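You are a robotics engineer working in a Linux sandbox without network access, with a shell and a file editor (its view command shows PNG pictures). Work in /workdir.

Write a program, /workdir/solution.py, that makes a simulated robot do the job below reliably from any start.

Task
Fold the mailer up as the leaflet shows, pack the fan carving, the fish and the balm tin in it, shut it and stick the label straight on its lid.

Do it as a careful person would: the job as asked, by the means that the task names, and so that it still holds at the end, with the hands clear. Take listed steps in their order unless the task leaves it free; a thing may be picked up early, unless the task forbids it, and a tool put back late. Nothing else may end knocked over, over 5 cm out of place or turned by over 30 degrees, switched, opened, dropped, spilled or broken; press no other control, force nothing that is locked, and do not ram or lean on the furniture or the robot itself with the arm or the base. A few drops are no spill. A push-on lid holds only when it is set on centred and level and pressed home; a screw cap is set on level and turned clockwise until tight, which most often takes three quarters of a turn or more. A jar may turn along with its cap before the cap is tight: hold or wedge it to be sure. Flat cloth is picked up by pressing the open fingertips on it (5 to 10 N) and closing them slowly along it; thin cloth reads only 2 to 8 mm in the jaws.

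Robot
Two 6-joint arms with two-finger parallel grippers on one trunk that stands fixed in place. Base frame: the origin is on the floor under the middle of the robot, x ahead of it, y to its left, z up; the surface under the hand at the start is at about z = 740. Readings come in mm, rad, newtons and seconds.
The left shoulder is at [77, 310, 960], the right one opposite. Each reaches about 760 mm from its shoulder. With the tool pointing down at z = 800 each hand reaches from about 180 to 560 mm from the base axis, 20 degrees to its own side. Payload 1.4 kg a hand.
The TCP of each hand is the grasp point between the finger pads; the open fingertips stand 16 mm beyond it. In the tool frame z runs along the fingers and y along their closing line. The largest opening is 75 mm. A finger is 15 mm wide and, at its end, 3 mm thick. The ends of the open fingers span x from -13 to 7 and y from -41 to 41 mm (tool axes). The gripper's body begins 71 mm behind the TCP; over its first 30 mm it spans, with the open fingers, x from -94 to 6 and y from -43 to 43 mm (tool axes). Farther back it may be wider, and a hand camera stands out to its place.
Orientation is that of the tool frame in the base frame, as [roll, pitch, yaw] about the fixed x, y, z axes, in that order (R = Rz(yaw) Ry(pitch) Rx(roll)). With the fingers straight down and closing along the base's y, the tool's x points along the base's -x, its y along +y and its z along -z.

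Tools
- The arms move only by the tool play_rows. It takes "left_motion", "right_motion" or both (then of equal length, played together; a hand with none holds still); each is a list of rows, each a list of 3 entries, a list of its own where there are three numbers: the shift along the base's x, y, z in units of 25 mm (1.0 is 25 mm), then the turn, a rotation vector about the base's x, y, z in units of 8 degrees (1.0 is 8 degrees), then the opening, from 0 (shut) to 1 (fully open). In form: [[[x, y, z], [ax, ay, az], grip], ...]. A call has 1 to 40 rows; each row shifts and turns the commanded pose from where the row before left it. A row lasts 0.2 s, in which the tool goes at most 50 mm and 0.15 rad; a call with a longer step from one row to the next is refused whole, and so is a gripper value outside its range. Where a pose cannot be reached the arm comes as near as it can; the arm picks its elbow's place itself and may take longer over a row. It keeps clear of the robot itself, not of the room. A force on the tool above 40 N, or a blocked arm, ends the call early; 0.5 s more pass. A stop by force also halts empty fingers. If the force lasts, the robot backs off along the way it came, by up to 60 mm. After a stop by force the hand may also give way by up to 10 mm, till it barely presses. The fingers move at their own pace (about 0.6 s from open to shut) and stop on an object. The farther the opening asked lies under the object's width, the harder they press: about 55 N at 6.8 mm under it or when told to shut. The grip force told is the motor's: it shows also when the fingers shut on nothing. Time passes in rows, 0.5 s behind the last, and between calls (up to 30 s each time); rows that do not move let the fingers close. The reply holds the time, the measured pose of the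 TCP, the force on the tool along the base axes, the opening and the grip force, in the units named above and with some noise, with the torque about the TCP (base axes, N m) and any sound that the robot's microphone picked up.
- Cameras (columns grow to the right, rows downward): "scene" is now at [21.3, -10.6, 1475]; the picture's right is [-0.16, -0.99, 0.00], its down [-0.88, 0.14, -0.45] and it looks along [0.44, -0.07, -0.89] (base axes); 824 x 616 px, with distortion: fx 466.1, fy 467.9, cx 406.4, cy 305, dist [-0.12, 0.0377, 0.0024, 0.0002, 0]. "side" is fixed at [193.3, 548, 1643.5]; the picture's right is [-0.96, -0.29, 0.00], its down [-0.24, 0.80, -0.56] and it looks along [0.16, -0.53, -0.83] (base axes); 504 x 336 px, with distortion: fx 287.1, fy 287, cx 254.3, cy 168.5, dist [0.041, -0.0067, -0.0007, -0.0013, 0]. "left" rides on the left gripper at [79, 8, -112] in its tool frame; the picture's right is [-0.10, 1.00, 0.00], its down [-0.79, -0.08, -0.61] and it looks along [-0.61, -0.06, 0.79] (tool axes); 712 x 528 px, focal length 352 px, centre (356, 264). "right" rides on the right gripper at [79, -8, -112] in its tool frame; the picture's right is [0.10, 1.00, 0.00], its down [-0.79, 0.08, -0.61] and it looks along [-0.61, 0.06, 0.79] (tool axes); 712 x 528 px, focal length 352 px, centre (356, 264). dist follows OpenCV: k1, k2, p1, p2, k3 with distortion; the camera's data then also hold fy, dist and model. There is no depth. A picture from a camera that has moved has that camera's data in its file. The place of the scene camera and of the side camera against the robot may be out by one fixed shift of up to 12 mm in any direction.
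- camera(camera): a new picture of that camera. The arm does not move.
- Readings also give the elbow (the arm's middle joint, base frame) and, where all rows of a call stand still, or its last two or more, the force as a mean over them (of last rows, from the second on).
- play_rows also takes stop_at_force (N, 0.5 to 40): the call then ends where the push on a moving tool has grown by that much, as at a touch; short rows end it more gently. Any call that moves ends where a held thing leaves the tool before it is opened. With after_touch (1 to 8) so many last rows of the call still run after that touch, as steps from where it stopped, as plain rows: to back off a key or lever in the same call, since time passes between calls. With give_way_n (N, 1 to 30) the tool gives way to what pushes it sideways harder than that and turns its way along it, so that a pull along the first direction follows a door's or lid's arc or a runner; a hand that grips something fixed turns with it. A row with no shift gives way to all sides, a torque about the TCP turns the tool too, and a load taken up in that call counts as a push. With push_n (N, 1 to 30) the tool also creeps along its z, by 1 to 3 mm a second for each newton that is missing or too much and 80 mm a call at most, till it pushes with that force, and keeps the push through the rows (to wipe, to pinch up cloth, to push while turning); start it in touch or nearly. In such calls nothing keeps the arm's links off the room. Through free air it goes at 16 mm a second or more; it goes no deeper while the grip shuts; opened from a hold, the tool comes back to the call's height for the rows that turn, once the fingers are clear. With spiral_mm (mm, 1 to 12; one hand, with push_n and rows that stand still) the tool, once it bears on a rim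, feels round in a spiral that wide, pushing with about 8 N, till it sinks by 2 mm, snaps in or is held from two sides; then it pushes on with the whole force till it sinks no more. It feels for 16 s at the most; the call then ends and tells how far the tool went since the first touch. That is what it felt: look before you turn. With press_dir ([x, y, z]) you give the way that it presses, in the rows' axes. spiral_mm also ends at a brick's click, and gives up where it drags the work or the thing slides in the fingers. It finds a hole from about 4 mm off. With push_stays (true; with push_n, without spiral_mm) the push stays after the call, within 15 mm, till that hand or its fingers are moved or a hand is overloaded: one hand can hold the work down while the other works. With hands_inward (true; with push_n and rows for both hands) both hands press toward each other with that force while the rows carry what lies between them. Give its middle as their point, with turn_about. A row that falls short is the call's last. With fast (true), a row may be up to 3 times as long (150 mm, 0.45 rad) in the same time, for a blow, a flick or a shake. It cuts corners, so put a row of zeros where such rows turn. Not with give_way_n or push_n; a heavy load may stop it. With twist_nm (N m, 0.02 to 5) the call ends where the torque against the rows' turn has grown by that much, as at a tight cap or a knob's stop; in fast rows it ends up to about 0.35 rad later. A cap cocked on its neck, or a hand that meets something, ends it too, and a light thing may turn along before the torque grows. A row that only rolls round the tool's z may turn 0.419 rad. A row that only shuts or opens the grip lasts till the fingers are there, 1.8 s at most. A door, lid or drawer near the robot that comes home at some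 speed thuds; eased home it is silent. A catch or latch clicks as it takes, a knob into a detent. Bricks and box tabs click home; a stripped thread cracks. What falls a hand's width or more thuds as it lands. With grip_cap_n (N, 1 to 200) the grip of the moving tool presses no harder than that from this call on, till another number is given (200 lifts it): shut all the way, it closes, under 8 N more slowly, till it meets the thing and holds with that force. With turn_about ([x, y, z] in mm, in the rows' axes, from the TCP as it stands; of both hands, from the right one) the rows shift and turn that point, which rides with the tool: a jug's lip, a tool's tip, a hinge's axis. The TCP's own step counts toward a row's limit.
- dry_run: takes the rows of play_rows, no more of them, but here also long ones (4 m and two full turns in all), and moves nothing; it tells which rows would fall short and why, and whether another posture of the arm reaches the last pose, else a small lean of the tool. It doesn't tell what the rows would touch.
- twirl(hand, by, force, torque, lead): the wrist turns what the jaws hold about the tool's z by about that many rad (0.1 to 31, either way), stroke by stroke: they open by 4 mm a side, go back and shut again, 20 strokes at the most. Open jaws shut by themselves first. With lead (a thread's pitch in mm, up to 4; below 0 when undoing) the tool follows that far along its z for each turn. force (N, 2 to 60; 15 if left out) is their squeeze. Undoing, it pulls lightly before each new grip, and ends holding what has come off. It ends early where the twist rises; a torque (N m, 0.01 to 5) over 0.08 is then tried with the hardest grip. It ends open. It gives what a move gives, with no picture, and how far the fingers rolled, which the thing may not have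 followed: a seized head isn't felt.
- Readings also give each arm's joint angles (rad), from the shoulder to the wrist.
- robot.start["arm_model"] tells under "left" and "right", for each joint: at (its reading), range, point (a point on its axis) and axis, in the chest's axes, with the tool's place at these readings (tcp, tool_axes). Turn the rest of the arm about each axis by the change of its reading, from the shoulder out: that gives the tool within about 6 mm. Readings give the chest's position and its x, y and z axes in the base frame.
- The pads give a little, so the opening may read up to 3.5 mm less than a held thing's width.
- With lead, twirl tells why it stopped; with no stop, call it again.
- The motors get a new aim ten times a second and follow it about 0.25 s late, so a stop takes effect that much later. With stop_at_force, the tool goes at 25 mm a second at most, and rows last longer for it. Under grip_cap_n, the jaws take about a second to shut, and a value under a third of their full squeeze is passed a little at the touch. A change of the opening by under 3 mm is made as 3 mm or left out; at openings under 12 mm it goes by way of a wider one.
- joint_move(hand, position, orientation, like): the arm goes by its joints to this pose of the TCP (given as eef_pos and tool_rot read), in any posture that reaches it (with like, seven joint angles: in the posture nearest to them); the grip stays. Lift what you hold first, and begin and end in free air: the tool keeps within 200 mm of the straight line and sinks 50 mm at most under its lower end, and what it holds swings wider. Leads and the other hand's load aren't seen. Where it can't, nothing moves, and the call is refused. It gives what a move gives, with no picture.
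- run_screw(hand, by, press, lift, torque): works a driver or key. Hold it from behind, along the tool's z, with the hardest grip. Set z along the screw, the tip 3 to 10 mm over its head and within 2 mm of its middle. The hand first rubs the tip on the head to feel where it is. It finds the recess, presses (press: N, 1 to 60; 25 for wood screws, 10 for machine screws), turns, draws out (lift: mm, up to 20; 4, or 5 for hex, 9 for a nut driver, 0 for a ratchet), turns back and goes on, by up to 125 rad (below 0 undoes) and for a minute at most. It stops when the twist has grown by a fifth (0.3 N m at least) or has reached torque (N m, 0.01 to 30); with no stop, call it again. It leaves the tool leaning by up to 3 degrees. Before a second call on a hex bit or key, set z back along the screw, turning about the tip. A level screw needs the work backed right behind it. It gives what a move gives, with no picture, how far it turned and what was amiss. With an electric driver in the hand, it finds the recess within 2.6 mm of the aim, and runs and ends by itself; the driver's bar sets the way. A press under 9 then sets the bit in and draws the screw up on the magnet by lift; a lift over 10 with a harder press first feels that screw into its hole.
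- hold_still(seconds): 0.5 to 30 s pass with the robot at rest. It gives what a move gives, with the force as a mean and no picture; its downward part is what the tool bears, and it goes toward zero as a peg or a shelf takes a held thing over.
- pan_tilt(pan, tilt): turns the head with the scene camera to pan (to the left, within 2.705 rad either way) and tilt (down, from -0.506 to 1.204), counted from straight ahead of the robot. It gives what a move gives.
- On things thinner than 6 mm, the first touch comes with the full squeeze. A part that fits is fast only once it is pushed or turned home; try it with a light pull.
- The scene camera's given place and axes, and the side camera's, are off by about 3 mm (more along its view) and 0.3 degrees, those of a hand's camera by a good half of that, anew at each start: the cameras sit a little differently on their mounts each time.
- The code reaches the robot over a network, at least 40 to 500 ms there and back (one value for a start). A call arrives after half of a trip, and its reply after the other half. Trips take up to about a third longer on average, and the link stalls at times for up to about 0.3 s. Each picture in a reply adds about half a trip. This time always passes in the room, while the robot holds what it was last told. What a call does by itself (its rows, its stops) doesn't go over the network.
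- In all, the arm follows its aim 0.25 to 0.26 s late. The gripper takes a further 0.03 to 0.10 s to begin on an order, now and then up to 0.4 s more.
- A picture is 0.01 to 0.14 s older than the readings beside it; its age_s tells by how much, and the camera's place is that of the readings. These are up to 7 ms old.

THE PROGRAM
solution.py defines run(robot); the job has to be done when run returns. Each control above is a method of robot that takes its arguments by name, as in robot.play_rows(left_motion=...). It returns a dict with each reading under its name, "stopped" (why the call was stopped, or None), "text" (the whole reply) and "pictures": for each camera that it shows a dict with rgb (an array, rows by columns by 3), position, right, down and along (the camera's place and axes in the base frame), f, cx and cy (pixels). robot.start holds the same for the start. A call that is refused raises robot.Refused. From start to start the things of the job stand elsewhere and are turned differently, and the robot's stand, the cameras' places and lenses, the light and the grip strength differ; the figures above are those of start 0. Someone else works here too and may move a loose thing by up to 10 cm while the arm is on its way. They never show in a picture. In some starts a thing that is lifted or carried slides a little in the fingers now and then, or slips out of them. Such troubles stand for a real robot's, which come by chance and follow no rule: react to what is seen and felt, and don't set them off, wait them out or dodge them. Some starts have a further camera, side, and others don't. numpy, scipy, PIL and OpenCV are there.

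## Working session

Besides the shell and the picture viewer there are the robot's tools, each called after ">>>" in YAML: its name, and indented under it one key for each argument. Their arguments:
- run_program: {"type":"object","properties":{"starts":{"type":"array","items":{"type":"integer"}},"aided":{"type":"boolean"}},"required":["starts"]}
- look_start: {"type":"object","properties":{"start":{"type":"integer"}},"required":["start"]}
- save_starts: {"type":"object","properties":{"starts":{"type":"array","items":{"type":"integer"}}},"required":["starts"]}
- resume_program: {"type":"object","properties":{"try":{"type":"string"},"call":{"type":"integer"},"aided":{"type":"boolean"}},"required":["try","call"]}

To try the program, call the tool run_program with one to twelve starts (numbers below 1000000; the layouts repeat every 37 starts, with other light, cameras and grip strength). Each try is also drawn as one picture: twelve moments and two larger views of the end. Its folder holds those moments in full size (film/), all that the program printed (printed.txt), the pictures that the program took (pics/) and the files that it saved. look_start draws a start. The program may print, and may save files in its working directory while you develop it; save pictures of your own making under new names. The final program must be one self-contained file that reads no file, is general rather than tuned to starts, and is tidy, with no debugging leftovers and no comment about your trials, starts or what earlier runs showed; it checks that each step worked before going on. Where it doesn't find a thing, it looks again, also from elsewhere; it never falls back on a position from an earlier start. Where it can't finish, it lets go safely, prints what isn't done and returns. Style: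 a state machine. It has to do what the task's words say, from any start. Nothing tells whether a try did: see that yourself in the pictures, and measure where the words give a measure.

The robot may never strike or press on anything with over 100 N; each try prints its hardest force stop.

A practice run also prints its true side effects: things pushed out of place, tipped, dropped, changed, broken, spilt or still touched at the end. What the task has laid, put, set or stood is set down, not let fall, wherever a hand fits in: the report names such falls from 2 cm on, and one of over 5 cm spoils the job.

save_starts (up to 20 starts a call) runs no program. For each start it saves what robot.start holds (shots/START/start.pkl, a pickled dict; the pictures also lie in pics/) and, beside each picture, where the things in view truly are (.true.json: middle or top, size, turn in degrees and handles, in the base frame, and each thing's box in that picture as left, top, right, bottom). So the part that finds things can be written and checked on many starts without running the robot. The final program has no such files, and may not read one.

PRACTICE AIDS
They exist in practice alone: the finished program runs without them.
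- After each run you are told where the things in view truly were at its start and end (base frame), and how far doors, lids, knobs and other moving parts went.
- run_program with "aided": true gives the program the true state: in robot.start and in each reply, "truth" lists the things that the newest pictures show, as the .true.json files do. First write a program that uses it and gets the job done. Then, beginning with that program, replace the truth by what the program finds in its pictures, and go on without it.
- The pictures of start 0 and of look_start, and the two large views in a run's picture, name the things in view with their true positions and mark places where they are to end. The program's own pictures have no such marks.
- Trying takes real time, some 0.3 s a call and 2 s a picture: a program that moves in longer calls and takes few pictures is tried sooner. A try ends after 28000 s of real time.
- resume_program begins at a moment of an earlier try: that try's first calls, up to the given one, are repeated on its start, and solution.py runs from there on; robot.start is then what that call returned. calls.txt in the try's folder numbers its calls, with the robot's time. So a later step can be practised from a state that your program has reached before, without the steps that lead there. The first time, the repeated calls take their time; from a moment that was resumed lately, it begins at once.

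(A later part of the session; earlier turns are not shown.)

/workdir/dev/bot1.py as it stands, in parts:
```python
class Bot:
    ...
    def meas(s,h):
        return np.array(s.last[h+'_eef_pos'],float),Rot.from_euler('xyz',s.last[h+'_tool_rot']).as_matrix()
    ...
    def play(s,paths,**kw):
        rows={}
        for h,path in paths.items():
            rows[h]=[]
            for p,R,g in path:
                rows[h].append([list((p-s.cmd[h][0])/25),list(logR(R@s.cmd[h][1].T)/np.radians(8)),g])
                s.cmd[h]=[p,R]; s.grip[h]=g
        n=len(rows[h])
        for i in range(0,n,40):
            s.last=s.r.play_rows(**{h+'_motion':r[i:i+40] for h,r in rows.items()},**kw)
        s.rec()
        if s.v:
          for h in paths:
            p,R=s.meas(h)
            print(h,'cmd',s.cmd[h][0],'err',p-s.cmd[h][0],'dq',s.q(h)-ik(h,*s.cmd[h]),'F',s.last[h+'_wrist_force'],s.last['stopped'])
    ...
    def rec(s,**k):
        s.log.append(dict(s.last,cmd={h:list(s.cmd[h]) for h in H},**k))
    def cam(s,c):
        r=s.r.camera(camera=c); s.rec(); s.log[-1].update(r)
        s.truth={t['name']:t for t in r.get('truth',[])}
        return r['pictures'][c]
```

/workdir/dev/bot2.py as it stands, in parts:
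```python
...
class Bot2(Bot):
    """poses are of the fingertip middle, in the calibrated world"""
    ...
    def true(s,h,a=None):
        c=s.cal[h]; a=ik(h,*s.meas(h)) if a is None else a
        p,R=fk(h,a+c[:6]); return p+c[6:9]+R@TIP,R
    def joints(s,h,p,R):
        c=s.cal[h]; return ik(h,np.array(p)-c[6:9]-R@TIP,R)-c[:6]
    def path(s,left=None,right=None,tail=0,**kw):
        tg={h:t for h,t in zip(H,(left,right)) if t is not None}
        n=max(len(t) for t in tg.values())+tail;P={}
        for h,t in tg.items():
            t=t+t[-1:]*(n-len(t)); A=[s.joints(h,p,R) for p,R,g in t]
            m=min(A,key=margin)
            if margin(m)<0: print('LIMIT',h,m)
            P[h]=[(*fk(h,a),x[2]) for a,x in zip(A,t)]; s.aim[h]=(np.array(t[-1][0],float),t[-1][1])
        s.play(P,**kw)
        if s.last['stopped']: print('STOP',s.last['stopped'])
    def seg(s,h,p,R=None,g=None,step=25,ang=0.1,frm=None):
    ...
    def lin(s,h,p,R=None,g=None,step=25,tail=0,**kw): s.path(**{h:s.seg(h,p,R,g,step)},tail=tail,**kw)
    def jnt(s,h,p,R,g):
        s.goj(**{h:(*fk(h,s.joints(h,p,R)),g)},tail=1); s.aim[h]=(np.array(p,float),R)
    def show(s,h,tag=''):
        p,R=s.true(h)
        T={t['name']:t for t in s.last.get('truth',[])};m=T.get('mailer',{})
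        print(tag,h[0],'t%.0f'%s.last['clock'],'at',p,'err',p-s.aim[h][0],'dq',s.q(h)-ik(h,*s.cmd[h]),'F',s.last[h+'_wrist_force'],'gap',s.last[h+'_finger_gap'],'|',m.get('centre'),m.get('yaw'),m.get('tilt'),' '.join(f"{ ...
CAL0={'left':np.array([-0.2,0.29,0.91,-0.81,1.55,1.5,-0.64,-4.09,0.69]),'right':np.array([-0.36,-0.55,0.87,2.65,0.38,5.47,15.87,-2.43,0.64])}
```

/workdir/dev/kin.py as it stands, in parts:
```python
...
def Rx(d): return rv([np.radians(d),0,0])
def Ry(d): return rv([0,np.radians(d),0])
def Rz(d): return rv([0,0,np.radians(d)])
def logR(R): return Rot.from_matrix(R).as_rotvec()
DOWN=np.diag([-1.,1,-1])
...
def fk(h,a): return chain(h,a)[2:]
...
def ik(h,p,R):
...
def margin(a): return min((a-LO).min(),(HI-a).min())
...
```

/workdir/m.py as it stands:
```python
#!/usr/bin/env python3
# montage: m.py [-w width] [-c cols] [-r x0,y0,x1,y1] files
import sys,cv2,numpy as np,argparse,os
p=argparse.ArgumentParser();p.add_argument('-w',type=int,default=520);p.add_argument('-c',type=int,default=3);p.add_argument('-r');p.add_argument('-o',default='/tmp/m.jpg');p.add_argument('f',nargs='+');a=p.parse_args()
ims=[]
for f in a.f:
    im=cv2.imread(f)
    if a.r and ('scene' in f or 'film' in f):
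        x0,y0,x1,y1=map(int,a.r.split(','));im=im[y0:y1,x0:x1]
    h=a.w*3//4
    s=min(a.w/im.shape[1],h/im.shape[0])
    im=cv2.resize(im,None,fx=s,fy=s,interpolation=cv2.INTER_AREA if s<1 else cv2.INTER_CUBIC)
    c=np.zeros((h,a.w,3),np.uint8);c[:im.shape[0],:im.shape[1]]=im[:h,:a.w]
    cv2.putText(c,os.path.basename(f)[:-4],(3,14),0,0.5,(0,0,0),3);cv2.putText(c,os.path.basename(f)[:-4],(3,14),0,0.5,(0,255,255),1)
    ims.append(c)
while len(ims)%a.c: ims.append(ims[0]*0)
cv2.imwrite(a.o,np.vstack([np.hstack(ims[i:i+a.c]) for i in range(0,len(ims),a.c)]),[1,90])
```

```bash
cd /workdir; python3 - <<'E'
s=open('dev/bot1.py').read()
s=s.replace("for h,r in rows.items()},**kw)\n        s.rec()","""for h,r in rows.items()},**kw)
            if s.last['stopped']:
                for h in rows: s.cmd[h]=list(s.meas(h))
                break
        s.rec()""")
open('dev/bot1.py','w').write(s)
s=open('dev/bot2.py').read()
s=s.replace("print('STOP',s.last['stopped'])","print('STOP',s.last['stopped']); s.aim.update({h:s.true(h) for h in tg})")
open('dev/bot2.py','w').write(s)
E
cat > dev/e3.py <<'E'
def run(robot):
    b=Bot2(robot,CAL0)
    C=np.array([294,-123,740.]);M=Rz(0.65)
    W=lambda u,v,z:C+M@[u,v,z]
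    R=M@Rx(25)@DOWN
    b.jnt('right',W(0,-265,30),R,0);b.cam('scene');b.show('right')
    RL=Rz(-70)@Ry(-20)@DOWN
    b.jnt('left',W(0,60,40),RL,0)
    b.lin('left',W(0,60,8));b.show('left')
    b.lin('left',W(0,60,-4),step=4);b.show('left')
    b.lin('right',W(0,-265,5));b.show('right')
    b.lin('right',W(0,-262,0));b.show('right')
    b.lin('right',W(0,-252,0),step=3);b.show('right')
    b.lin('right',W(0,-243,0),step=3);b.show('right');b.cam('right')
    a0=0
    for a1 in (10,25,45,70,90):
        b.path(right=[(W(0,-98-3-142*np.cos(np.radians(a)),142*np.sin(np.radians(a))),R,0) for a in np.arange(a0+2.5,a1+1,2.5)]);b.show('right',a1);a0=a1
        if a1 in(25,90):b.cam('right');b.cam('scene')
    b.lin('right',W(0,-280,150));b.show('right');b.cam('scene')
    for t in (2,10,30):
        b.last=robot.hold_still(seconds=t);b.show('right')
    pickle.dump(b.log,open('log.pkl','wb'))
E
cat dev/kin.py dev/bot1.py dev/bot2.py dev/e3.py > solution.py
```

```text
(no output)
```

>>> run_program:
  starts: [0]
  aided: true

```text
start 0: the program ran to its end; ended at 78 s after 24 calls; force stops 0; side effects: parcel is still touched; picture: runs/006_start0/film.png
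truly, at the start (base frame, mm): mailer middle [294.0, -123.0, 741.0], turned -89.0 degrees; fan carving middle [550.0, 215.0, 757.0], turned -90.0 degrees; mailer inside top [298.0, -123.0, 743.0], turned -89.0 degrees; fish middle [470.0, 216.0, 757.0], turned -90.0 degrees; balm tin middle [390.0, 215.0, 757.0], turned -90.0 degrees; label middle [463.0, -449.0, 815.0], turned -93.0 degrees; yellow duster middle [308.0, 366.0, 758.0], its own corners [[218.0, 404.0, 741.0], [199.0, 359.0, 741.0], [398.0, 365.0, 741.0], [348.0, 435.0, 743.0]], 31% lying open; mailer right back ear middle [392.0, -245.0, 741.0], turned to 0.0 degrees (shut 90.0, open 0.0); mailer right outer wall middle [295.0, -258.0, 741.0], turned to 0.0 degrees (shut 90.0, open 0.0); mailer back wall middle [392.0, -122.0, 741.0], turned to -0.0 degrees (shut 90.0, open 0.0); mailer right wall top middle [296.0, -298.0, 741.0], turned to 0.0 degrees (shut 90.0, open 0.0); mailer right inner wall middle [296.0, -337.0, 741.0], turned to 0.0 degrees (shut 90.0, open 0.0); mailer right front ear middle [198.0, -246.0, 741.0], turned to -0.0 degrees (shut 90.0, open 0.0); mailer right lid wing middle [490.0, -236.0, 741.0], turned to 0.0 degrees (shut 90.0, open 0.0); mailer front wall middle [196.0, -124.0, 741.0], turned to 0.0 degrees (shut 90.0, open 0.0); mailer lid middle [488.0, -121.0, 741.0], turned to -0.0 degrees (shut 90.0, open 0.0)
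truly, at the end (base frame, mm): mailer middle [294.0, -123.0, 741.0], turned -90.0 degrees; fan carving middle [550.0, 215.0, 757.0], turned -90.0 degrees; mailer inside top [298.0, -123.0, 743.0], turned -90.0 degrees; fish middle [470.0, 216.0, 757.0], turned -90.0 degrees; balm tin middle [390.0, 215.0, 757.0], turned -90.0 degrees; label middle [463.0, -449.0, 815.0], turned -93.0 degrees; mailer left outer wall middle [293.0, 12.0, 741.0], turned to 0.0 degrees (shut 90.0, open 0.0); mailer left wall top middle [293.0, 51.0, 742.0], turned to -0.0 degrees (shut 90.0, open 0.0); mailer left front ear middle [197.0, -2.0, 742.0], turned to 0.0 degrees (shut 90.0, open 0.0); mailer left back ear middle [390.0, 0.0, 742.0], turned to 0.0 degrees (shut 90.0, open 0.0); mailer front wall middle [197.0, -124.0, 741.0], turned to 0.0 degrees (shut 90.0, open 0.0); mailer back wall middle [392.0, -123.0, 741.0], turned to 0.0 degrees (shut 90.0, open 0.0); mailer left inner wall middle [293.0, 91.0, 742.0], turned to -0.0 degrees (shut 90.0, open 0.0); mailer right inner wall middle [296.0, -338.0, 742.0], turned to -0.0 degrees (shut 90.0, open 0.0); mailer right wall top middle [296.0, -298.0, 742.0], turned to -0.0 degrees (shut 90.0, open 0.0); mailer left lid wing middle [488.0, -8.0, 741.0], turned to 0.0 degrees (shut 90.0, open 0.0)
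truly, parts that move: mailer right back ear turns from 90 (shut) to 0 (open) degrees: 0 at the start, 0 to 0 on the way, 0 at the end; mailer right outer wall turns from 90 (shut) to 0 (open) degrees: 0 at the start, 0 to 0 on the way, -0 at the end; mailer back wall turns from 90 (shut) to 0 (open) degrees: -0 at the start, -0 to -0 on the way, 0 at the end; mailer right wall top turns from 90 (shut) to 0 (open) degrees: 0 at the start, 0 to 0 on the way, -0 at the end; mailer right inner wall turns from 90 (shut) to 0 (open) degrees: 0 at the start, 0 to 0 on the way, -0 at the end; mailer right front ear turns from 90 (shut) to 0 (open) degrees: -0 at the start, -0 to -0 on the way, -0 at the end; mailer right lid wing turns from 90 (shut) to 0 (open) degrees: 0 at the start, 0 to 0 on the way, 0 at the end; mailer front wall turns from 90 (shut) to 0 (open) degrees: 0 at the start, 0 to 0 on the way, 0 at the end
 r t3 at [ 295.3 -388.6  771.8] err [-1.7 -0.7  1.8] dq [ 0.2 -0.4  0.1  0.4 -0.9  0.8] F [-0.7, -0.1, 2.1] gap 0.0 | [294.0, -123.0, 741.0] -89.0 0 
 l t9 at [291.  -59.1 749.7] err [-2.3  3.9  1.7] dq [-0.1 -0.4 -0.   1.2  0.3  0.4] F [0.2, 0.4, 3.0] gap 0.0 | [294.0, -123.0, 741.0] -89.0 0 
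 l t11 at [292.1 -60.2 742.3] err [-1.2  2.8  6.3] dq [-0.1 -1.  -0.1  1.7  0.3  0.4] F [-3.9, 4.8, 15.5] gap 0.0 | [294.0, -123.0, 741.0] -89.0 0 
 r t12 at [ 292.7 -386.9  747.2] err [-4.3  1.1  2.2] dq [ 0.2 -0.5  0.4  0.7 -0.6  0.6] F [-0.6, -0.2, 2.1] gap 0.0 | [294.0, -123.0, 741.0] -89.0 0 
 r t13 at [ 294.9 -387.1  743.1] err [-2.  -2.2  3.1] dq [-0.1 -0.7 -0.1  0.8 -0.8  0.1] F [0.2, -5.9, 12.6] gap 0.0 | [294.0, -123.0, 741.0] -89.0 0 
 r t14 at [ 293.  -385.   742.6] err [ -3.8 -10.    2.6] dq [-0.4 -0.7 -0.5  1.1 -2.7 -0.7] F [1.8, -10.8, 15.4] gap 0.0 | [294.0, -123.0, 741.0] -89.0 0 
 r t16 at [ 292.1 -384.   742.2] err [ -4.7 -18.    2.2] dq [-0.5 -1.  -0.5  0.8 -4.9 -1.1] F [1.5, -14.1, 21.5] gap 0.0 | [294.0, -123.0, 741.0] -89.0 0 
10 r t18 at [ 296.4 -366.7  761.6] err [-0.3 -2.8 -3.1] dq [ 0.   0.2  0.2 -0.8 -0.8 -0.4] F [0.3, -0.8, -3.1] gap 0.0 | [294.0, -123.0, 741.0] -89.0 0 
25 r t20 at [ 296.1 -355.9  797.4] err [-0.5 -3.2 -2.6] dq [-0.2  0.1  0.2 -0.7 -0.7 -0.7] F [0.2, -1.8, -3.3] gap 0.0 | [294.0, -123.0, 741.0] -89.0 0 
45 r t24 at [ 296.8 -327.8  838. ] err [ 0.5 -3.4 -2.4] dq [ 0.   0.1  0.1 -0.6 -1.  -0.5] F [2.3, -1.8, -1.8] gap 0.0 | [294.0, -123.0, 741.0] -89.0 0 
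70 r t27 at [ 296.1 -276.1  871.7] err [ 0.4 -3.5 -1.7] dq [-0.1  0.1  0.1 -0.4 -0.7 -0.9] F [4.7, -1.9, -1.6] gap 0.0 | [294.0, -123.0, 741.0] -89.0 0 
90 r t29 at [ 292.6 -226.5  881.4] err [-2.5 -2.5 -0.6] dq [ 0.   0.  -0.   0.5 -0.7 -0.7] F [3.8, -1.3, -1.2] gap 0.0 | [294.0, -123.0, 741.0] -89.0 0 
 r t33 at [ 300.3 -402.9  890.2] err [3.1 0.1 0.2] dq [-0.1 -0.5  0.3 -0.9  0.6  1. ] F [-2.7, 3.3, 0.1] gap 0.0 | [294.0, -123.0, 741.0] -89.0 0 
 r t36 at [ 298.  -402.4  891.1] err [0.9 0.5 1.1] dq [-0.1 -0.5  0.3 -0.4  0.4  0.3] F [-3.5, 2.6, 0.5] gap 0.0 | [294.0, -123.0, 741.0] -90.0 0 
 r t47 at [ 298.1 -402.6  891.1] err [1.  0.3 1.1] dq [-0.1 -0.4  0.2 -0.3  0.4  0.3] F [-0.9, 0.9, 0.3] gap 0.0 | [294.0, -123.0, 741.0] -90.0 0 
 r t77 at [ 297.9 -402.8  891. ] err [0.7 0.2 1. ] dq [-0.1 -0.4  0.2 -0.3  0.3  0.3] F [-0.4, 0.6, -0.3] gap 0.0 | [294.0, -123.0, 741.0] -90.0 0
```

```bash
cd /workdir; cd $(ls -d runs/*|tail -1); cat printed.txt; /workdir/m.py -r 250,150,700,490 $(ls pics/*png | tail -n +6)
```

```text
 r t3 at [ 295.3 -388.6  771.8] err [-1.7 -0.7  1.8] dq [ 0.2 -0.4  0.1  0.4 -0.9  0.8] F [-0.7, -0.1, 2.1] gap 0.0 | [294.0, -123.0, 741.0] -89.0 0 
 l t9 at [291.  -59.1 749.7] err [-2.3  3.9  1.7] dq [-0.1 -0.4 -0.   1.2  0.3  0.4] F [0.2, 0.4, 3.0] gap 0.0 | [294.0, -123.0, 741.0] -89.0 0 
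 l t11 at [292.1 -60.2 742.3] err [-1.2  2.8  6.3] dq [-0.1 -1.  -0.1  1.7  0.3  0.4] F [-3.9, 4.8, 15.5] gap 0.0 | [294.0, -123.0, 741.0] -89.0 0 
 r t12 at [ 292.7 -386.9  747.2] err [-4.3  1.1  2.2] dq [ 0.2 -0.5  0.4  0.7 -0.6  0.6] F [-0.6, -0.2, 2.1] gap 0.0 | [294.0, -123.0, 741.0] -89.0 0 
 r t13 at [ 294.9 -387.1  743.1] err [-2.  -2.2  3.1] dq [-0.1 -0.7 -0.1  0.8 -0.8  0.1] F [0.2, -5.9, 12.6] gap 0.0 | [294.0, -123.0, 741.0] -89.0 0 
 r t14 at [ 293.  -385.   742.6] err [ -3.8 -10.    2.6] dq [-0.4 -0.7 -0.5  1.1 -2.7 -0.7] F [1.8, -10.8, 15.4] gap 0.0 | [294.0, -123.0, 741.0] -89.0 0 
 r t16 at [ 292.1 -384.   742.2] err [ -4.7 -18.    2.2] dq [-0.5 -1.  -0.5  0.8 -4.9 -1.1] F [1.5, -14.1, 21.5] gap 0.0 | [294.0, -123.0, 741.0] -89.0 0 
10 r t18 at [ 296.4 -366.7  761.6] err [-0.3 -2.8 -3.1] dq [ 0.   0.2  0.2 -0.8 -0.8 -0.4] F [0.3, -0.8, -3.1] gap 0.0 | [294.0, -123.0, 741.0] -89.0 0 
25 r t20 at [ 296.1 -355.9  797.4] err [-0.5 -3.2 -2.6] dq [-0.2  0.1  0.2 -0.7 -0.7 -0.7] F [0.2, -1.8, -3.3] gap 0.0 | [294.0, -123.0, 741.0] -89.0 0 
45 r t24 at [ 296.8 -327.8  838. ] err [ 0.5 -3.4 -2.4] dq [ 0.   0.1  0.1 -0.6 -1.  -0.5] F [2.3, -1.8, -1.8] gap 0.0 | [294.0, -123.0, 741.0] -89.0 0 
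70 r t27 at [ 296.1 -276.1  871.7] err [ 0.4 -3.5 -1.7] dq [-0.1  0.1  0.1 -0.4 -0.7 -0.9] F [4.7, -1.9, -1.6] gap 0.0 | [294.0, -123.0, 741.0] -89.0 0 
90 r t29 at [ 292.6 -226.5  881.4] err [-2.5 -2.5 -0.6] dq [ 0.   0.  -0.   0.5 -0.7 -0.7] F [3.8, -1.3, -1.2] gap 0.0 | [294.0, -123.0, 741.0] -89.0 0 
 r t33 at [ 300.3 -402.9  890.2] err [3.1 0.1 0.2] dq [-0.1 -0.5  0.3 -0.9  0.6  1. ] F [-2.7, 3.3, 0.1] gap 0.0 | [294.0, -123.0, 741.0] -89.0 0 
 r t36 at [ 298.  -402.4  891.1] err [0.9 0.5 1.1] dq [-0.1 -0.5  0.3 -0.4  0.4  0.3] F [-3.5, 2.6, 0.5] gap 0.0 | [294.0, -123.0, 741.0] -90.0 0 
 r t47 at [ 298.1 -402.6  891.1] err [1.  0.3 1.1] dq [-0.1 -0.4  0.2 -0.3  0.4  0.3] F [-0.9, 0.9, 0.3] gap 0.0 | [294.0, -123.0, 741.0] -90.0 0 
 r t77 at [ 297.9 -402.8  891. ] err [0.7 0.2 1. ] dq [-0.1 -0.4  0.2 -0.3  0.3  0.3] F [-0.4, 0.6, -0.3] gap 0.0 | [294.0, -123.0, 741.0] -90.0 0 
```

View /tmp/m.jpg

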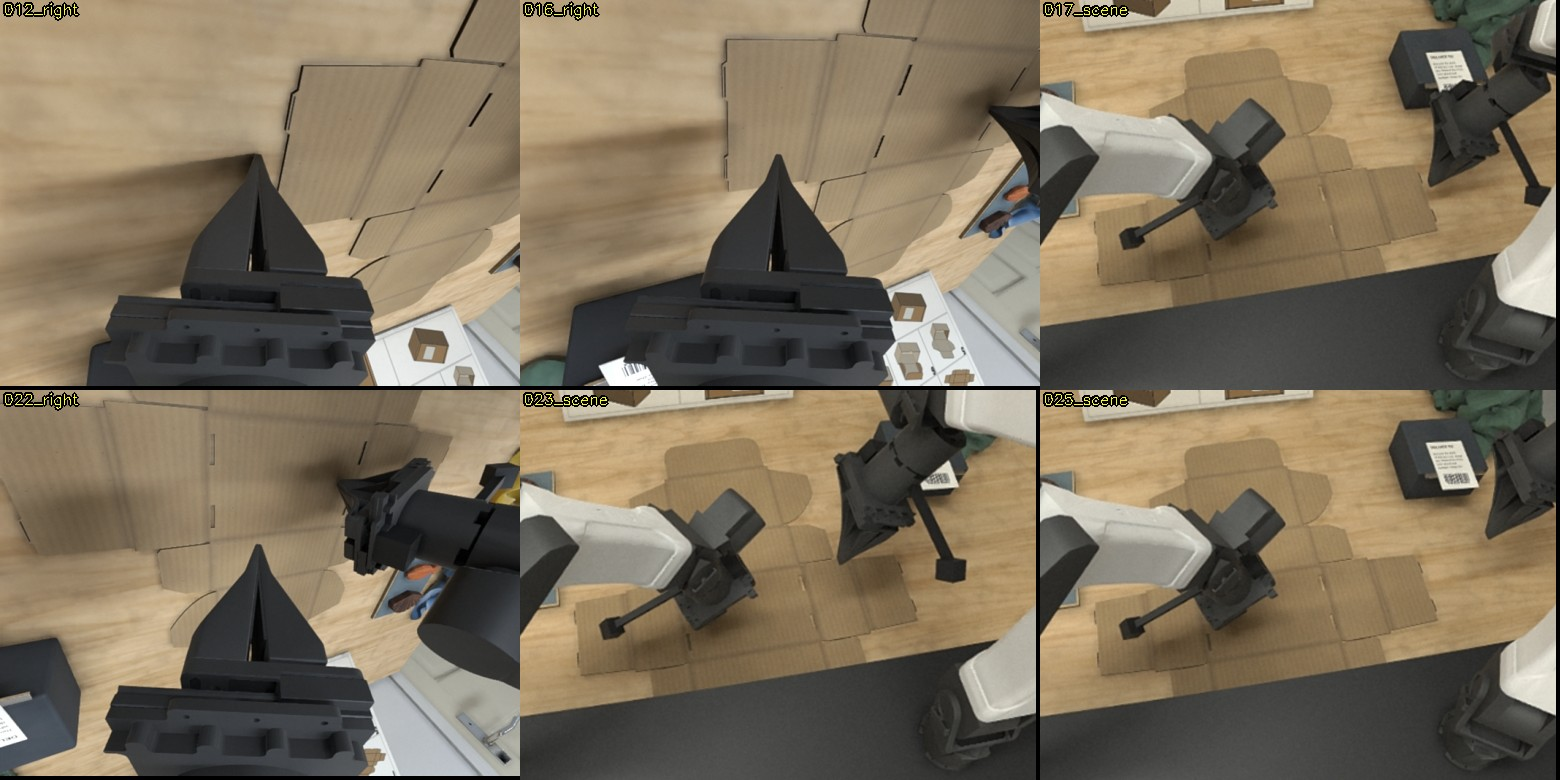

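```bash
cd /workdir; cat >> dev/bot2.py <<'E'
import builtins
_out=open('out.txt','w')
def print(*a): builtins.print(*a,file=_out,flush=True)
LAG=np.array([0.12,0.3,0.3,0.55,0.6,0.65])
class Bot3(Bot2):
    def __init__(s,robot,cal):
        super().__init__(robot,cal); s.des={h:ik(h,*s.meas(h)) for h in H}; s.lead={h:np.zeros(6) for h in H}
    def run_joints(s,A,**kw):
        P={}
        for h,rows in A.items():
            P[h]=[]
            for a,g in rows:
                s.lead[h]=np.clip(s.lead[h]+(a-s.des[h])*8,-LAG,LAG); s.des[h]=a
                P[h].append((*fk(h,a+s.lead[h]),g))
        s.play(P,**kw); s.log[-1]['des']=dict(s.des)
        if s.last['stopped']:
            print('STOP',s.last['stopped'])
            for h in A: s.aim[h]=s.true(h); s.des[h]=ik(h,*s.meas(h)); s.lead[h]=np.zeros(6)
    def path(s,left=None,right=None,tail=0,**kw):
        tg={h:t for h,t in zip(H,(left,right)) if t is not None}
        n=max(len(t) for t in tg.values())+tail;A={}
        for h,t in tg.items():
            t=t+t[-1:]*(n-len(t)); A[h]=[(s.joints(h,p,R),g) for p,R,g in t]
            m=min((a for a,g in A[h]),key=margin)
            if margin(m)<0: print('LIMIT',h,m)
            s.aim[h]=(np.array(t[-1][0],float),t[-1][1])
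        s.run_joints(A,**kw)
    def jnt(s,h,p,R,g):
        a0=s.des[h];a1=s.joints(h,p,R);n=max(2,int(abs(a1-a0).max()/5))
        assert margin(a1)>0,a1
        while True:
            Q=[fk(h,a0+(a1-a0)*i/n) for i in range(n+1)]
            if all(np.linalg.norm(a[0]-b[0])<38 and np.linalg.norm(logR(a[1]@b[1].T))<0.10 for a,b in zip(Q,Q[1:])): break
            n+=1
        s.aim[h]=(np.array(p,float),R)
        s.run_joints({h:[(a0+(a1-a0)*i/n,g) for i in list(range(1,n))+[n-.4,n-.1,n]]})
    def touch(s,h,p,depth=4):
        s.lin(h,p+[0,0,6]); s.lin(h,p-[0,0,depth],step=3)
        return s.true(h)[0][2]+0.06*s.last[h+'_wrist_force'][2]
E
cat > dev/e3.py <<'E'
def run(robot):
    b=Bot3(robot,CAL0)
    C=np.array([294,-123,740.]);M=Rz(0.65)
    W=lambda u,v,z:C+M@[u,v,z]
    R=M@Rx(25)@DOWN
    b.jnt('right',W(0,-265,30),R,0);b.cam('scene');b.show('right')
    RL=Rz(-70)@Ry(-20)@DOWN
    b.jnt('left',W(0,60,40),RL,0)
    b.lin('left',W(0,60,8));b.show('left')
    b.lin('left',W(0,60,-4),step=4);b.show('left')
    for name,R in [('y25',Rx(25)@DOWN),('y10',Rx(10)@DOWN),('y40',Rx(40)@DOWN),('-x15',Rx(15)@Rz(90)@DOWN),('-x45',Rx(45)@Rz(90)@DOWN)]:
        print('---',name)
        b.jnt('right',W(0,-262,25),R,0)
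        off=3 if name[0]=='y' else 9
        z=b.touch('right',W(0,-256-off,3))-740;b.show('right','z%.1f'%z)
        b.lin('right',W(0,-256-off,z+0.5));b.show('right')
        b.lin('right',W(0,-250-off,z+0.5),step=2);b.show('right')
        b.lin('right',W(0,-244-off,z+0.5),step=2);b.show('right');b.cam('right')
        a0=0;r=146+off
        for a1 in (2,6,12):
            b.path(right=[(W(0,-98-r*np.cos(np.radians(a)),z+.5+r*np.sin(np.radians(a))),R,0) for a in np.arange(a0+1,a1+.1,1)]);b.show('right',a1);a0=a1
        b.cam('right');b.show('right')
        b.lin('right',W(0,-280,40));b.show('right')
    pickle.dump(b.log,open('log.pkl','wb'))
E
cat dev/kin.py dev/bot1.py dev/bot2.py dev/e3.py > solution.py; sed -i "s/,'dq',s.q(h)-ik(h,\*s.cmd\[h\]),'F',s.last\[h+'_wrist_force'\],'gap'/,'F',s.last[h+'_wrist_force'],'gap'/" dev/bot2.py solution.py
```

```text
(no output)
```

>>> run_program:
  starts: [0]
  aided: true

```text
start 0: the program crashed; ended at 59 s after 41 calls; force stops 0; side effects: parcel is still touched; picture: runs/007_start0/film.png
truly, at the start (base frame, mm): mailer middle [294.0, -123.0, 741.0], turned -89.0 degrees; fan carving middle [550.0, 215.0, 757.0], turned -90.0 degrees; mailer inside top [298.0, -123.0, 743.0], turned -89.0 degrees; fish middle [470.0, 216.0, 757.0], turned -90.0 degrees; balm tin middle [390.0, 215.0, 757.0], turned -90.0 degrees; label middle [463.0, -449.0, 815.0], turned -93.0 degrees; yellow duster middle [308.0, 366.0, 758.0], its own corners [[218.0, 404.0, 741.0], [199.0, 359.0, 741.0], [398.0, 365.0, 741.0], [348.0, 435.0, 743.0]], 31% lying open; mailer right back ear middle [392.0, -245.0, 741.0], turned to 0.0 degrees (shut 90.0, open 0.0); mailer right outer wall middle [295.0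, -258.0, 741.0], turned to 0.0 degrees (shut 90.0, open 0.0); mailer back wall middle [392.0, -122.0, 741.0], turned to -0.0 degrees (shut 90.0, open 0.0); mailer right wall top middle [296.0, -298.0, 741.0], turned to 0.0 degrees (shut 90.0, open 0.0); mailer right inner wall middle [296.0, -337.0, 741.0], turned to 0.0 degrees (shut 90.0, open 0.0); mailer right front ear middle [198.0, -246.0, 741.0], turned to -0.0 degrees (shut 90.0, open 0.0); mailer right lid wing middle [490.0, -236.0, 741.0], turned to 0.0 degrees (shut 90.0, open 0.0); mailer front wall middle [196.0, -124.0, 741.0], turned to 0.0 degrees (shut 90.0, open 0.0); mailer lid middle [488.0, -121.0, 741.0], turned to -0.0 degrees (shut 90.0, open 0.0)
truly, at the end (base frame, mm): mailer middle [294.0, -124.0, 741.0], turned -90.0 degrees; fan carving middle [550.0, 215.0, 757.0], turned -90.0 degrees; mailer inside top [298.0, -124.0, 743.0], turned -90.0 degrees; fish middle [470.0, 216.0, 757.0], turned -90.0 degrees; balm tin middle [390.0, 215.0, 757.0], turned -90.0 degrees; label middle [463.0, -449.0, 815.0], turned -93.0 degrees; mailer left outer wall middle [293.0, 11.0, 741.0], turned to 0.0 degrees (shut 90.0, open 0.0); mailer right inner wall middle [296.0, -338.0, 742.0], turned to -0.0 degrees (shut 90.0, open 0.0); mailer left wall top middle [293.0, 51.0, 742.0], turned to -0.0 degrees (shut 90.0, open 0.0); mailer left front ear middle [197.0, -2.0, 742.0], turned to 0.0 degrees (shut 90.0, open 0.0); mailer left back ear middle [390.0, 0.0, 742.0], turned to 0.0 degrees (shut 90.0, open 0.0); mailer front wall middle [197.0, -124.0, 741.0], turned to 0.0 degrees (shut 90.0, open 0.0); mailer back wall middle [392.0, -123.0, 741.0], turned to 0.0 degrees (shut 90.0, open 0.0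); mailer right wall top middle [296.0, -298.0, 742.0], turned to -0.0 degrees (shut 90.0, open 0.0); mailer left inner wall middle [292.0, 91.0, 742.0], turned to -0.0 degrees (shut 90.0, open 0.0); mailer right outer wall middle [295.0, -259.0, 741.0], turned to -0.0 degrees (shut 90.0, open 0.0)
truly, parts that move: mailer right back ear turns from 90 (shut) to 0 (open) degrees: 0 at the start, 0 to 0 on the way, 0 at the end; mailer right outer wall turns from 90 (shut) to 0 (open) degrees: 0 at the start, 0 to 0.1 on the way, -0 at the end; mailer back wall turns from 90 (shut) to 0 (open) degrees: -0 at the start, -0 to -0 on the way, 0 at the end; mailer right wall top turns from 90 (shut) to 0 (open) degrees: 0 at the start, 0 to 0 on the way, -0 at the end; mailer right inner wall turns from 90 (shut) to 0 (open) degrees: 0 at the start, 0 to 0 on the way, -0 at the end; mailer right front ear turns from 90 (shut) to 0 (open) degrees: -0 at the start, -0 to -0 on the way, -0 at the end; mailer right lid wing turns from 90 (shut) to 0 (open) degrees: 0 at the start, 0 to 0 on the way, 0 at the end; mailer front wall turns from 90 (shut) to 0 (open) degrees: 0 at the start, 0 to 0 on the way, 0 at the end
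Traceback (most recent call last):
  File "solution.py", line 185, in run
    b.jnt('right',W(0,-262,25),R,0)
    ~~~~~^^^^^^^^^^^^^^^^^^^^^^^^^^
  File "solution.py", line 163, in jnt
    assert margin(a1)>0,a1
           ^^^^^^^^^^^^
AssertionError: [ -21.6   14.1   48.8   29.8   13.5 -118.1]
```

```bash
cd /workdir; cd $(ls -d runs/*|tail -1); cat out.txt | sed 's/gap.*| .*\] -[0-9.]* 0//; s/  */ /g'; /workdir/m.py -w 380 -c 4 $(ls pics/*png | tail -n +6)
```

```text
 r t3 at [ 295.2 -387.2 768.8] err [-1.8 0.8 -1.2] F [-1.3, 1.1, 2.1] 
 l t10 at [289.2 -59.9 746.6] err [-4.1 3.1 -1.4] F [-1.0, -0.3, 2.6] 
 l t12 at [289.2 -61.6 741.5] err [-4.1 1.4 5.5] F [-4.3, 6.2, 22.2] 
--- y25
z3.9 r t16 at [ 295.4 -380.5 742.9] err [-1.6 1.5 3.9] F [0.7, -3.6, 16.6] 
 r t17 at [ 297. -381.2 745.7] err [0. 0.8 1.3] F [-0.1, -1.3, -2.0] 
 r t18 at [ 295.3 -376.1 744.5] err [-1.6 -0.1 0.1] F [1.7, -2.9, -2.8] 
 r t20 at [ 296. -372. 744.3] err [-0.8 -2. -0.1] F [2.5, -5.7, -0.1] 
2 r t22 at [ 298.8 -370.6 750.4] err [ 2. -0.7 0.8] F [-1.0, -1.5, -1.8] 
6 r t23 at [ 298.5 -369.7 760.2] err [ 1.7 -0.6 0.2] F [0.2, -0.5, -3.6] 
12 r t25 at [ 297.9 -367.6 775.8] err [ 1.1 -0.8 0.4] F [-0.6, -0.5, -2.2] 
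 r t25 at [ 297.9 -367.6 775.8] err [ 1.1 -0.8 0.4] F [-0.6, -0.5, -2.2] 
 r t27 at [ 298.5 -404.9 778.3] err [ 1.3 -1.9 -1.7] F [-2.8, 2.0, 1.1] 
--- y10
z2.8 r t32 at [ 294.5 -380.8 741.7] err [-2.4 1.2 2.7] F [-1.1, -1.1, 18.2] 
 r t33 at [ 295.8 -381.3 744.7] err [-1.2 0.7 1.4] F [-0.4, -1.2, -2.7] 
 r t34 at [ 294.8 -379.5 743.3] err [-2.1 -3.5 -0. ] F [2.5, -3.5, 0.3] 
 r t36 at [ 295.3 -376.9 743.2] err [-1.5 -7. -0.1] F [1.8, -5.9, 2.0] 
2 r t37 at [ 298.1 -370. 748.6] err [ 1.3 -0.1 0. ] F [0.3, -1.4, -2.7] 
6 r t39 at [ 298.1 -368.9 758.8] err [ 1.3 0.3 -0.1] F [0.0, -0.3, -3.4] 
12 r t41 at [ 298.3 -366.6 774.6] err [1.6 0.1 0.4] F [1.2, -0.7, -3.8] 
 r t41 at [ 298.3 -366.6 774.6] err [1.6 0.1 0.4] F [1.2, -0.7, -3.8] 
 r t43 at [ 298.4 -405. 779.2] err [ 1.2 -2. -0.8] F [-4.2, 1.4, 1.8] 
--- y40
z5.0 r t48 at [ 295.9 -379.7 744.3] err [-1.1 2.3 5.3] F [-2.4, -1.6, 10.5] 
 r t49 at [ 294.8 -378.4 746.5] err [-2.1 3.6 1.1] F [1.6, -3.2, -3.0] 
 r t50 at [ 296.1 -375.4 745.3] err [-0.7 0.6 -0.2] F [1.8, -4.2, -1.9] 
 r t52 at [ 296.5 -372.1 745. ] err [-0.3 -2.1 -0.5] F [2.1, -7.1, 1.3] 
2 r t54 at [ 296.7 -370.2 748. ] err [-0.1 -0.3 -2.7] F [1.9, -3.4, -2.8] 
6 r t55 at [ 295.9 -367.6 759.8] err [-0.8 1.6 -1.2] F [2.4, -3.7, -3.3] 
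12 r t57 at [ 295.9 -365.4 775.8] err [-0.9 1.3 -0.7] F [2.5, -2.9, -3.4] 
 r t57 at [ 295.9 -365.4 775.8] err [-0.9 1.3 -0.7] F [2.5, -2.9, -3.4] 
 r t59 at [ 299. -404.8 778.5] err [ 1.8 -1.8 -1.5] F [-3.4, 3.2, 2.0] 
--- -x15
```

View /tmp/m.jpg

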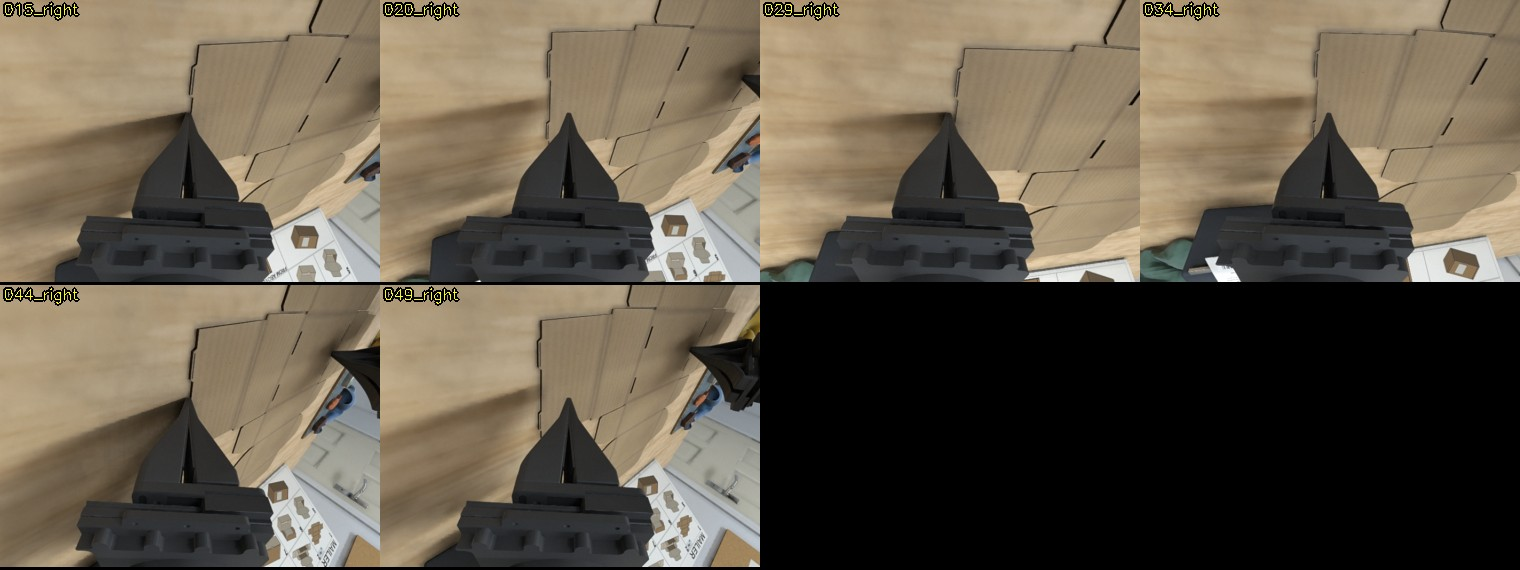

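```bash
cd /workdir; cat > dev/e3.py <<'E'
def run(robot):
    b=Bot3(robot,CAL0)
    C=np.array([294,-123,740.]);M=Rz(0.3)
    W=lambda u,v,z:C+M@[u,v,z]
    R=M@Rx(25)@DOWN
    b.jnt('right',W(0,-265,30),R,0);b.cam('scene')
    RL=Rz(-70)@Ry(-20)@DOWN
    b.jnt('left',W(0,30,40),RL,0)
    b.lin('left',W(0,30,8))
    b.lin('left',W(0,30,-4),step=4);b.show('left')
    for name,R in [('y25',Rx(25)@DOWN),('y10',Rx(10)@DOWN),('y50',Rx(50)@DOWN),('-x45',Rx(45)@Rz(75)@DOWN),('+x15',Rx(15)@Rz(-90)@DOWN),('+x50',Rx(50)@Rz(-90)@DOWN)]:
        print('---',name)
        if margin(b.joints('right',W(0,-262,25),R))<0: continue
        b.jnt('right',W(0,-270,65),R,0)
        off=3 if name[0]=='y' else 8
        z=b.touch('right',W(0,-254-off,3))-740;b.show('right','z%.1f'%z)
        b.lin('right',W(0,-254-off,z+0.))
        b.lin('right',W(0,-244-off,z+0.),step=2);b.show('right')
        b.lin('right',W(0,-235-off,z+0.),step=2);b.show('right');b.cam('right')
        a0=0;r=137+off
        for a1 in (2,5,12):
            b.path(right=[(W(0,-98-r*np.cos(np.radians(a)),z+r*np.sin(np.radians(a))),R,0) for a in np.arange(a0+1,a1+.1,1)]);b.show('right',a1);a0=a1
        b.cam('right')
        b.lin('right',W(0,-270,65));b.show('right')
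    pickle.dump(b.log,open('log.pkl','wb'))
E
cat dev/kin.py dev/bot1.py dev/bot2.py dev/e3.py > solution.py
```

```text
(no output)
```

>>> run_program:
  starts: [0]
  aided: true

```text
start 0: the program ran to its end; ended at 102 s after 65 calls; force stops 1, the hardest at 42 N; side effects: parcel is still touched; picture: runs/008_start0/film.png
truly, at the start (base frame, mm): mailer middle [294.0, -123.0, 741.0], turned -89.0 degrees; fan carving middle [550.0, 215.0, 757.0], turned -90.0 degrees; mailer inside top [298.0, -123.0, 743.0], turned -89.0 degrees; fish middle [470.0, 216.0, 757.0], turned -90.0 degrees; balm tin middle [390.0, 215.0, 757.0], turned -90.0 degrees; label middle [463.0, -449.0, 815.0], turned -93.0 degrees; yellow duster middle [308.0, 366.0, 758.0], its own corners [[218.0, 404.0, 741.0], [199.0, 359.0, 741.0], [398.0, 365.0, 741.0], [348.0, 435.0, 743.0]], 31% lying open; mailer right back ear middle [392.0, -245.0, 741.0], turned to 0.0 degrees (shut 90.0, open 0.0); mailer right outer wall middle [295.0, -258.0, 741.0], turned to 0.0 degrees (shut 90.0, open 0.0); mailer back wall middle [392.0, -122.0, 741.0], turned to -0.0 degrees (shut 90.0, open 0.0); mailer right wall top middle [296.0, -298.0, 741.0], turned to 0.0 degrees (shut 90.0, open 0.0); mailer right inner wall middle [296.0, -337.0, 741.0], turned to 0.0 degrees (shut 90.0, open 0.0); mailer right front ear middle [198.0, -246.0, 741.0], turned to -0.0 degrees (shut 90.0, open 0.0); mailer right lid wing middle [490.0, -236.0, 741.0], turned to 0.0 degrees (shut 90.0, open 0.0); mailer front wall middle [196.0, -124.0, 741.0], turned to 0.0 degrees (shut 90.0, open 0.0); mailer lid middle [488.0, -121.0, 741.0], turned to -0.0 degrees (shut 90.0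, open 0.0)
truly, at the end (base frame, mm): mailer middle [294.0, -123.0, 741.0], turned -89.0 degrees; fan carving middle [550.0, 215.0, 757.0], turned -90.0 degrees; mailer inside top [298.0, -123.0, 743.0], turned -89.0 degrees; fish middle [470.0, 216.0, 757.0], turned -90.0 degrees; balm tin middle [390.0, 215.0, 757.0], turned -90.0 degrees; label middle [463.0, -449.0, 815.0], turned -93.0 degrees; mailer right inner wall middle [296.0, -338.0, 742.0], turned to 0.0 degrees (shut 90.0, open 0.0); mailer left outer wall middle [293.0, 12.0, 742.0], turned to 0.0 degrees (shut 90.0, open 0.0); mailer front wall middle [197.0, -124.0, 742.0], turned to 0.0 degrees (shut 90.0, open 0.0); mailer back wall middle [392.0, -123.0, 742.0], turned to 0.0 degrees (shut 90.0, open 0.0); mailer right wall top middle [296.0, -298.0, 742.0], turned to -0.0 degrees (shut 90.0, open 0.0); mailer left front ear middle [196.0, -2.0, 742.0], turned to 0.0 degrees (shut 90.0, open 0.0); mailer left back ear middle [390.0, 0.0, 742.0], turned to 0.0 degrees (shut 90.0, open 0.0); mailer left wall top middle [293.0, 51.0, 742.0], turned to -0.0 degrees (shut 90.0, open 0.0); mailer right outer wall middle [296.0, -258.0, 742.0], turned to 0.0 degrees (shut 90.0, open 0.0); mailer left inner wall middle [292.0, 91.0, 742.0], turned to -0.0 degrees (shut 90.0, open 0.0)
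truly, parts that move: mailer right back ear turns from 90 (shut) to 0 (open) degrees: 0 at the start, 0 to 0 on the way, 0 at the end; mailer right outer wall turns from 90 (shut) to 0 (open) degrees: 0 at the start, 0 to 2.3 on the way, 0 at the end; mailer back wall turns from 90 (shut) to 0 (open) degrees: -0 at the start, -0 to -0 on the way, 0 at the end; mailer right wall top turns from 90 (shut) to 0 (open) degrees: 0 at the start, -0.1 to 6.5 on the way, -0 at the end; mailer right inner wall turns from 90 (shut) to 0 (open) degrees: 0 at the start, 0 to 6.5 on the way, 0 at the end; mailer right front ear turns from 90 (shut) to 0 (open) degrees: -0 at the start, -0 to -0 on the way, 0 at the end; mailer right lid wing turns from 90 (shut) to 0 (open) degrees: 0 at the start, 0 to 0 on the way, 0 at the end; mailer front wall turns from 90 (shut) to 0 (open) degrees: 0 at the start, 0 to 0 on the way, 0 at the end
```

```bash
cd /workdir; cd $(ls -d runs/*|tail -1); cat out.txt | sed 's/gap.*|//; s/\.0//g; s/  */ /g'; /workdir/m.py -w 380 -c 4 $(ls pics/*png | tail -n +6)
```

```text
 l t12 at [289.9 -92.2 742. ] err [-3.9 0.8 6. ] F [-1.4, 2.6, 19.5] [294, -123, 741] -89 0 
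--- y25
z3.7 r t17 at [ 293.4 -377.9 742.8] err [-1.9 2.1 3.8] F [1, -3.7, 15.6] [294, -123, 741] -89 0 
 r t20 at [ 292.9 -374.3 743.8] err [-2.4 -4.3 0.1] F [2, -6.8, 3.4] [294, -123, 741] -89 0 
 r t22 at [ 293.4 -371.6 743.4] err [ -1.8 -10.6 -0.3] F [0.9, -10.8, 10] [294, -123, 741] -89 0 
2 r t23 at [ 297.5 -371.9 745.7] err [ 2.2 -11. -2.9] F [-0.1, -5.5, -2.9] [294, -123, 741] -89 0 
5 r t25 at [ 297.1 -360.7 756.9] err [ 1.9 -0.3 1. ] F [0, -0.7, -3.7] [294, -123, 741] -89 0 
12 r t27 at [ 297. -358.6 773.4] err [ 1.7 -0.7 0.6] F [0.1, -1.6, -3.2] [294, -123, 741] -89 0 
 r t29 at [ 299.5 -396.5 803.5] err [ 4.1 -3.5 -1.5] F [1.7, -0.2, -2.5] [294, -123, 741] -89 0 
--- y10
z2.8 r t34 at [ 293.8 -378.8 741.8] err [-1.5 1.2 2.8] F [-0.2, -2, 17.5] [294, -123, 741] -89 0 
 r t37 at [ 294. -375.6 743.2] err [-1.3 -5.7 0.3] F [1.5, -6.5, 2.3] [294, -123, 741] -89 0 
 r t39 at [ 294.5 -372.1 743.2] err [ -0.7 -11.1 0.3] F [1.8, -7.6, 3.5] [294, -123, 741] -89 0 
2 r t40 at [ 294.2 -371.7 747.3] err [ -1. -10.8 -0.4] F [-1.5, -6.2, -3.2] [294, -123, 741] -89 0 Ri=1 Rt=1 Ro=1
5 r t42 at [ 294.5 -371.4 754.8] err [ -0.8 -10.9 -0.2] F [-0.6, -5.4, -3.4] [294, -123, 741] -89 0 Ri=2 Rt=2 Ro=2
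12 r t44 at [ 296.8 -357.5 773. ] err [1.6 0.4 1.1] F [3.1, -2.7, -2.7] [294, -123, 741] -89 0 Ri=1
 r t46 at [ 299.4 -396.1 805.1] err [ 4. -3.1 0.1] F [0.4, 0.4, -1.9] [294, -123, 741] -89 0 Ri=1
--- y50
z5.3 r t52 at [ 296.2 -379.4 744.8] err [0.9 0.6 5.8] F [-0.4, -3, 9.3] [294, -123, 741] -89 0 Ri=1
 r t55 at [ 294.3 -371.5 745.9] err [-1. -1.5 0.6] F [1.2, -7.2, -0.1] [294, -123, 741] -89 0 
 r t56 at [ 292.4 -368.6 745.2] err [-2.9 -7.6 -0.1] F [1, -14.9, 6.3] [294, -123, 741] -89 0 
2 r t58 at [ 293.8 -369.7 745.8] err [-1.4 -8.8 -4.4] F [0.5, -12.7, 3.2] [294, -123, 741] -89 0 
5 r t60 at [ 294.2 -370.4 749.1] err [ -1.1 -10. -8.4] F [0.7, -9.5, -3.9] [294, -123, 741] -89 0 Ri=1 Rt=1
12 r t62 at [ 294.4 -368. 765.9] err [ -0.8 -10.1 -8.6] F [1.8, -7.2, -2.3] [294, -123, 741] -89 0 Ri=6 Rt=6 Ro=1
 r t64 at [ 298.6 -395.4 802.6] err [ 3.1 -2.4 -2.4] F [0.5, -0.2, -2.7] [294, -123, 741] -89 0 
--- -x45
--- +x15
z4 r t72 at [ 293.7 -381.3 743. ] err [-1.7 3.7 4. ] F [-1.1, -4, 15.4] [294, -123, 741] -89 0 
 r t75 at [ 295.8 -376. 744.6] err [ 0.4 -1. 0.6] F [1.5, -5.1, -1.3] [294, -123, 741] -89 0 
 r t77 at [ 295.3 -374.5 744.4] err [ 0.1 -8.5 0.4] F [0.2, -10, 9.3] [294, -123, 741] -89 0 
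2 r t79 at [ 296.2 -367. 749.5] err [ 0.9 -1.1 0.4] F [-0.7, -1, -3.6] [294, -123, 741] -89 0 
5 r t80 at [ 296.5 -366.6 757.9] err [ 1.2 -1.2 1.3] F [1.1, -1.9, -2.5] [294, -123, 741] -89 0 
12 r t82 at [ 295.9 -363.3 774.9] err [ 0.6 -0.5 0.8] F [0.1, -1.7, -3.2] [294, -123, 741] -89 0 
 r t84 at [ 298.3 -396.6 804.5] err [ 2.9 -3.6 -0.5] F [1, -0.2, -2] [294, -123, 741] -89 0 
--- +x50
STOP stopped in row 4 (right hand): the force on the tool passed its limit at 42 N (the readings are from after the stop); the commanded pose is now the measured one
z39.9 r t90 at [ 295.4 -384. 779.1] err [0. 0. 0.] F [-1, -5.4, 14.3] [294, -123, 741] -89 0 
 r t93 at [ 295.2 -373.1 781.3] err [-0.1 1.9 1.4] F [-0.7, -7.8, 8.1] [294, -123, 741] -89 0 
 r t95 at [ 294.6 -363.8 781. ] err [-0.7 2.2 1.1] F [-0.4, -8.3, 9] [294, -123, 741] -89 0 
2 r t97 at [ 290.8 -360.4 782. ] err [-4.5 5.5 -3. ] F [1.6, -2.8, -3.4] [294, -123, 741] -89 0 
5 r t98 at [ 290.7 -360.6 787.8] err [-4.6 4.9 -4.8] F [2, -2.8, -2.7] [294, -123, 741] -89 0 
12 r t100 at [ 292.7 -359.2 803.3] err [-2.5 3.7 -6.8] F [0.2, -1.5, -3.3] [294, -123, 741] -89 0 
 r t102 at [ 294.3 -391.5 796.9] err [-1.1 1.5 -8.1] F [-1.2, 3.1, 2.2] [294, -123, 741] -89 0 
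```

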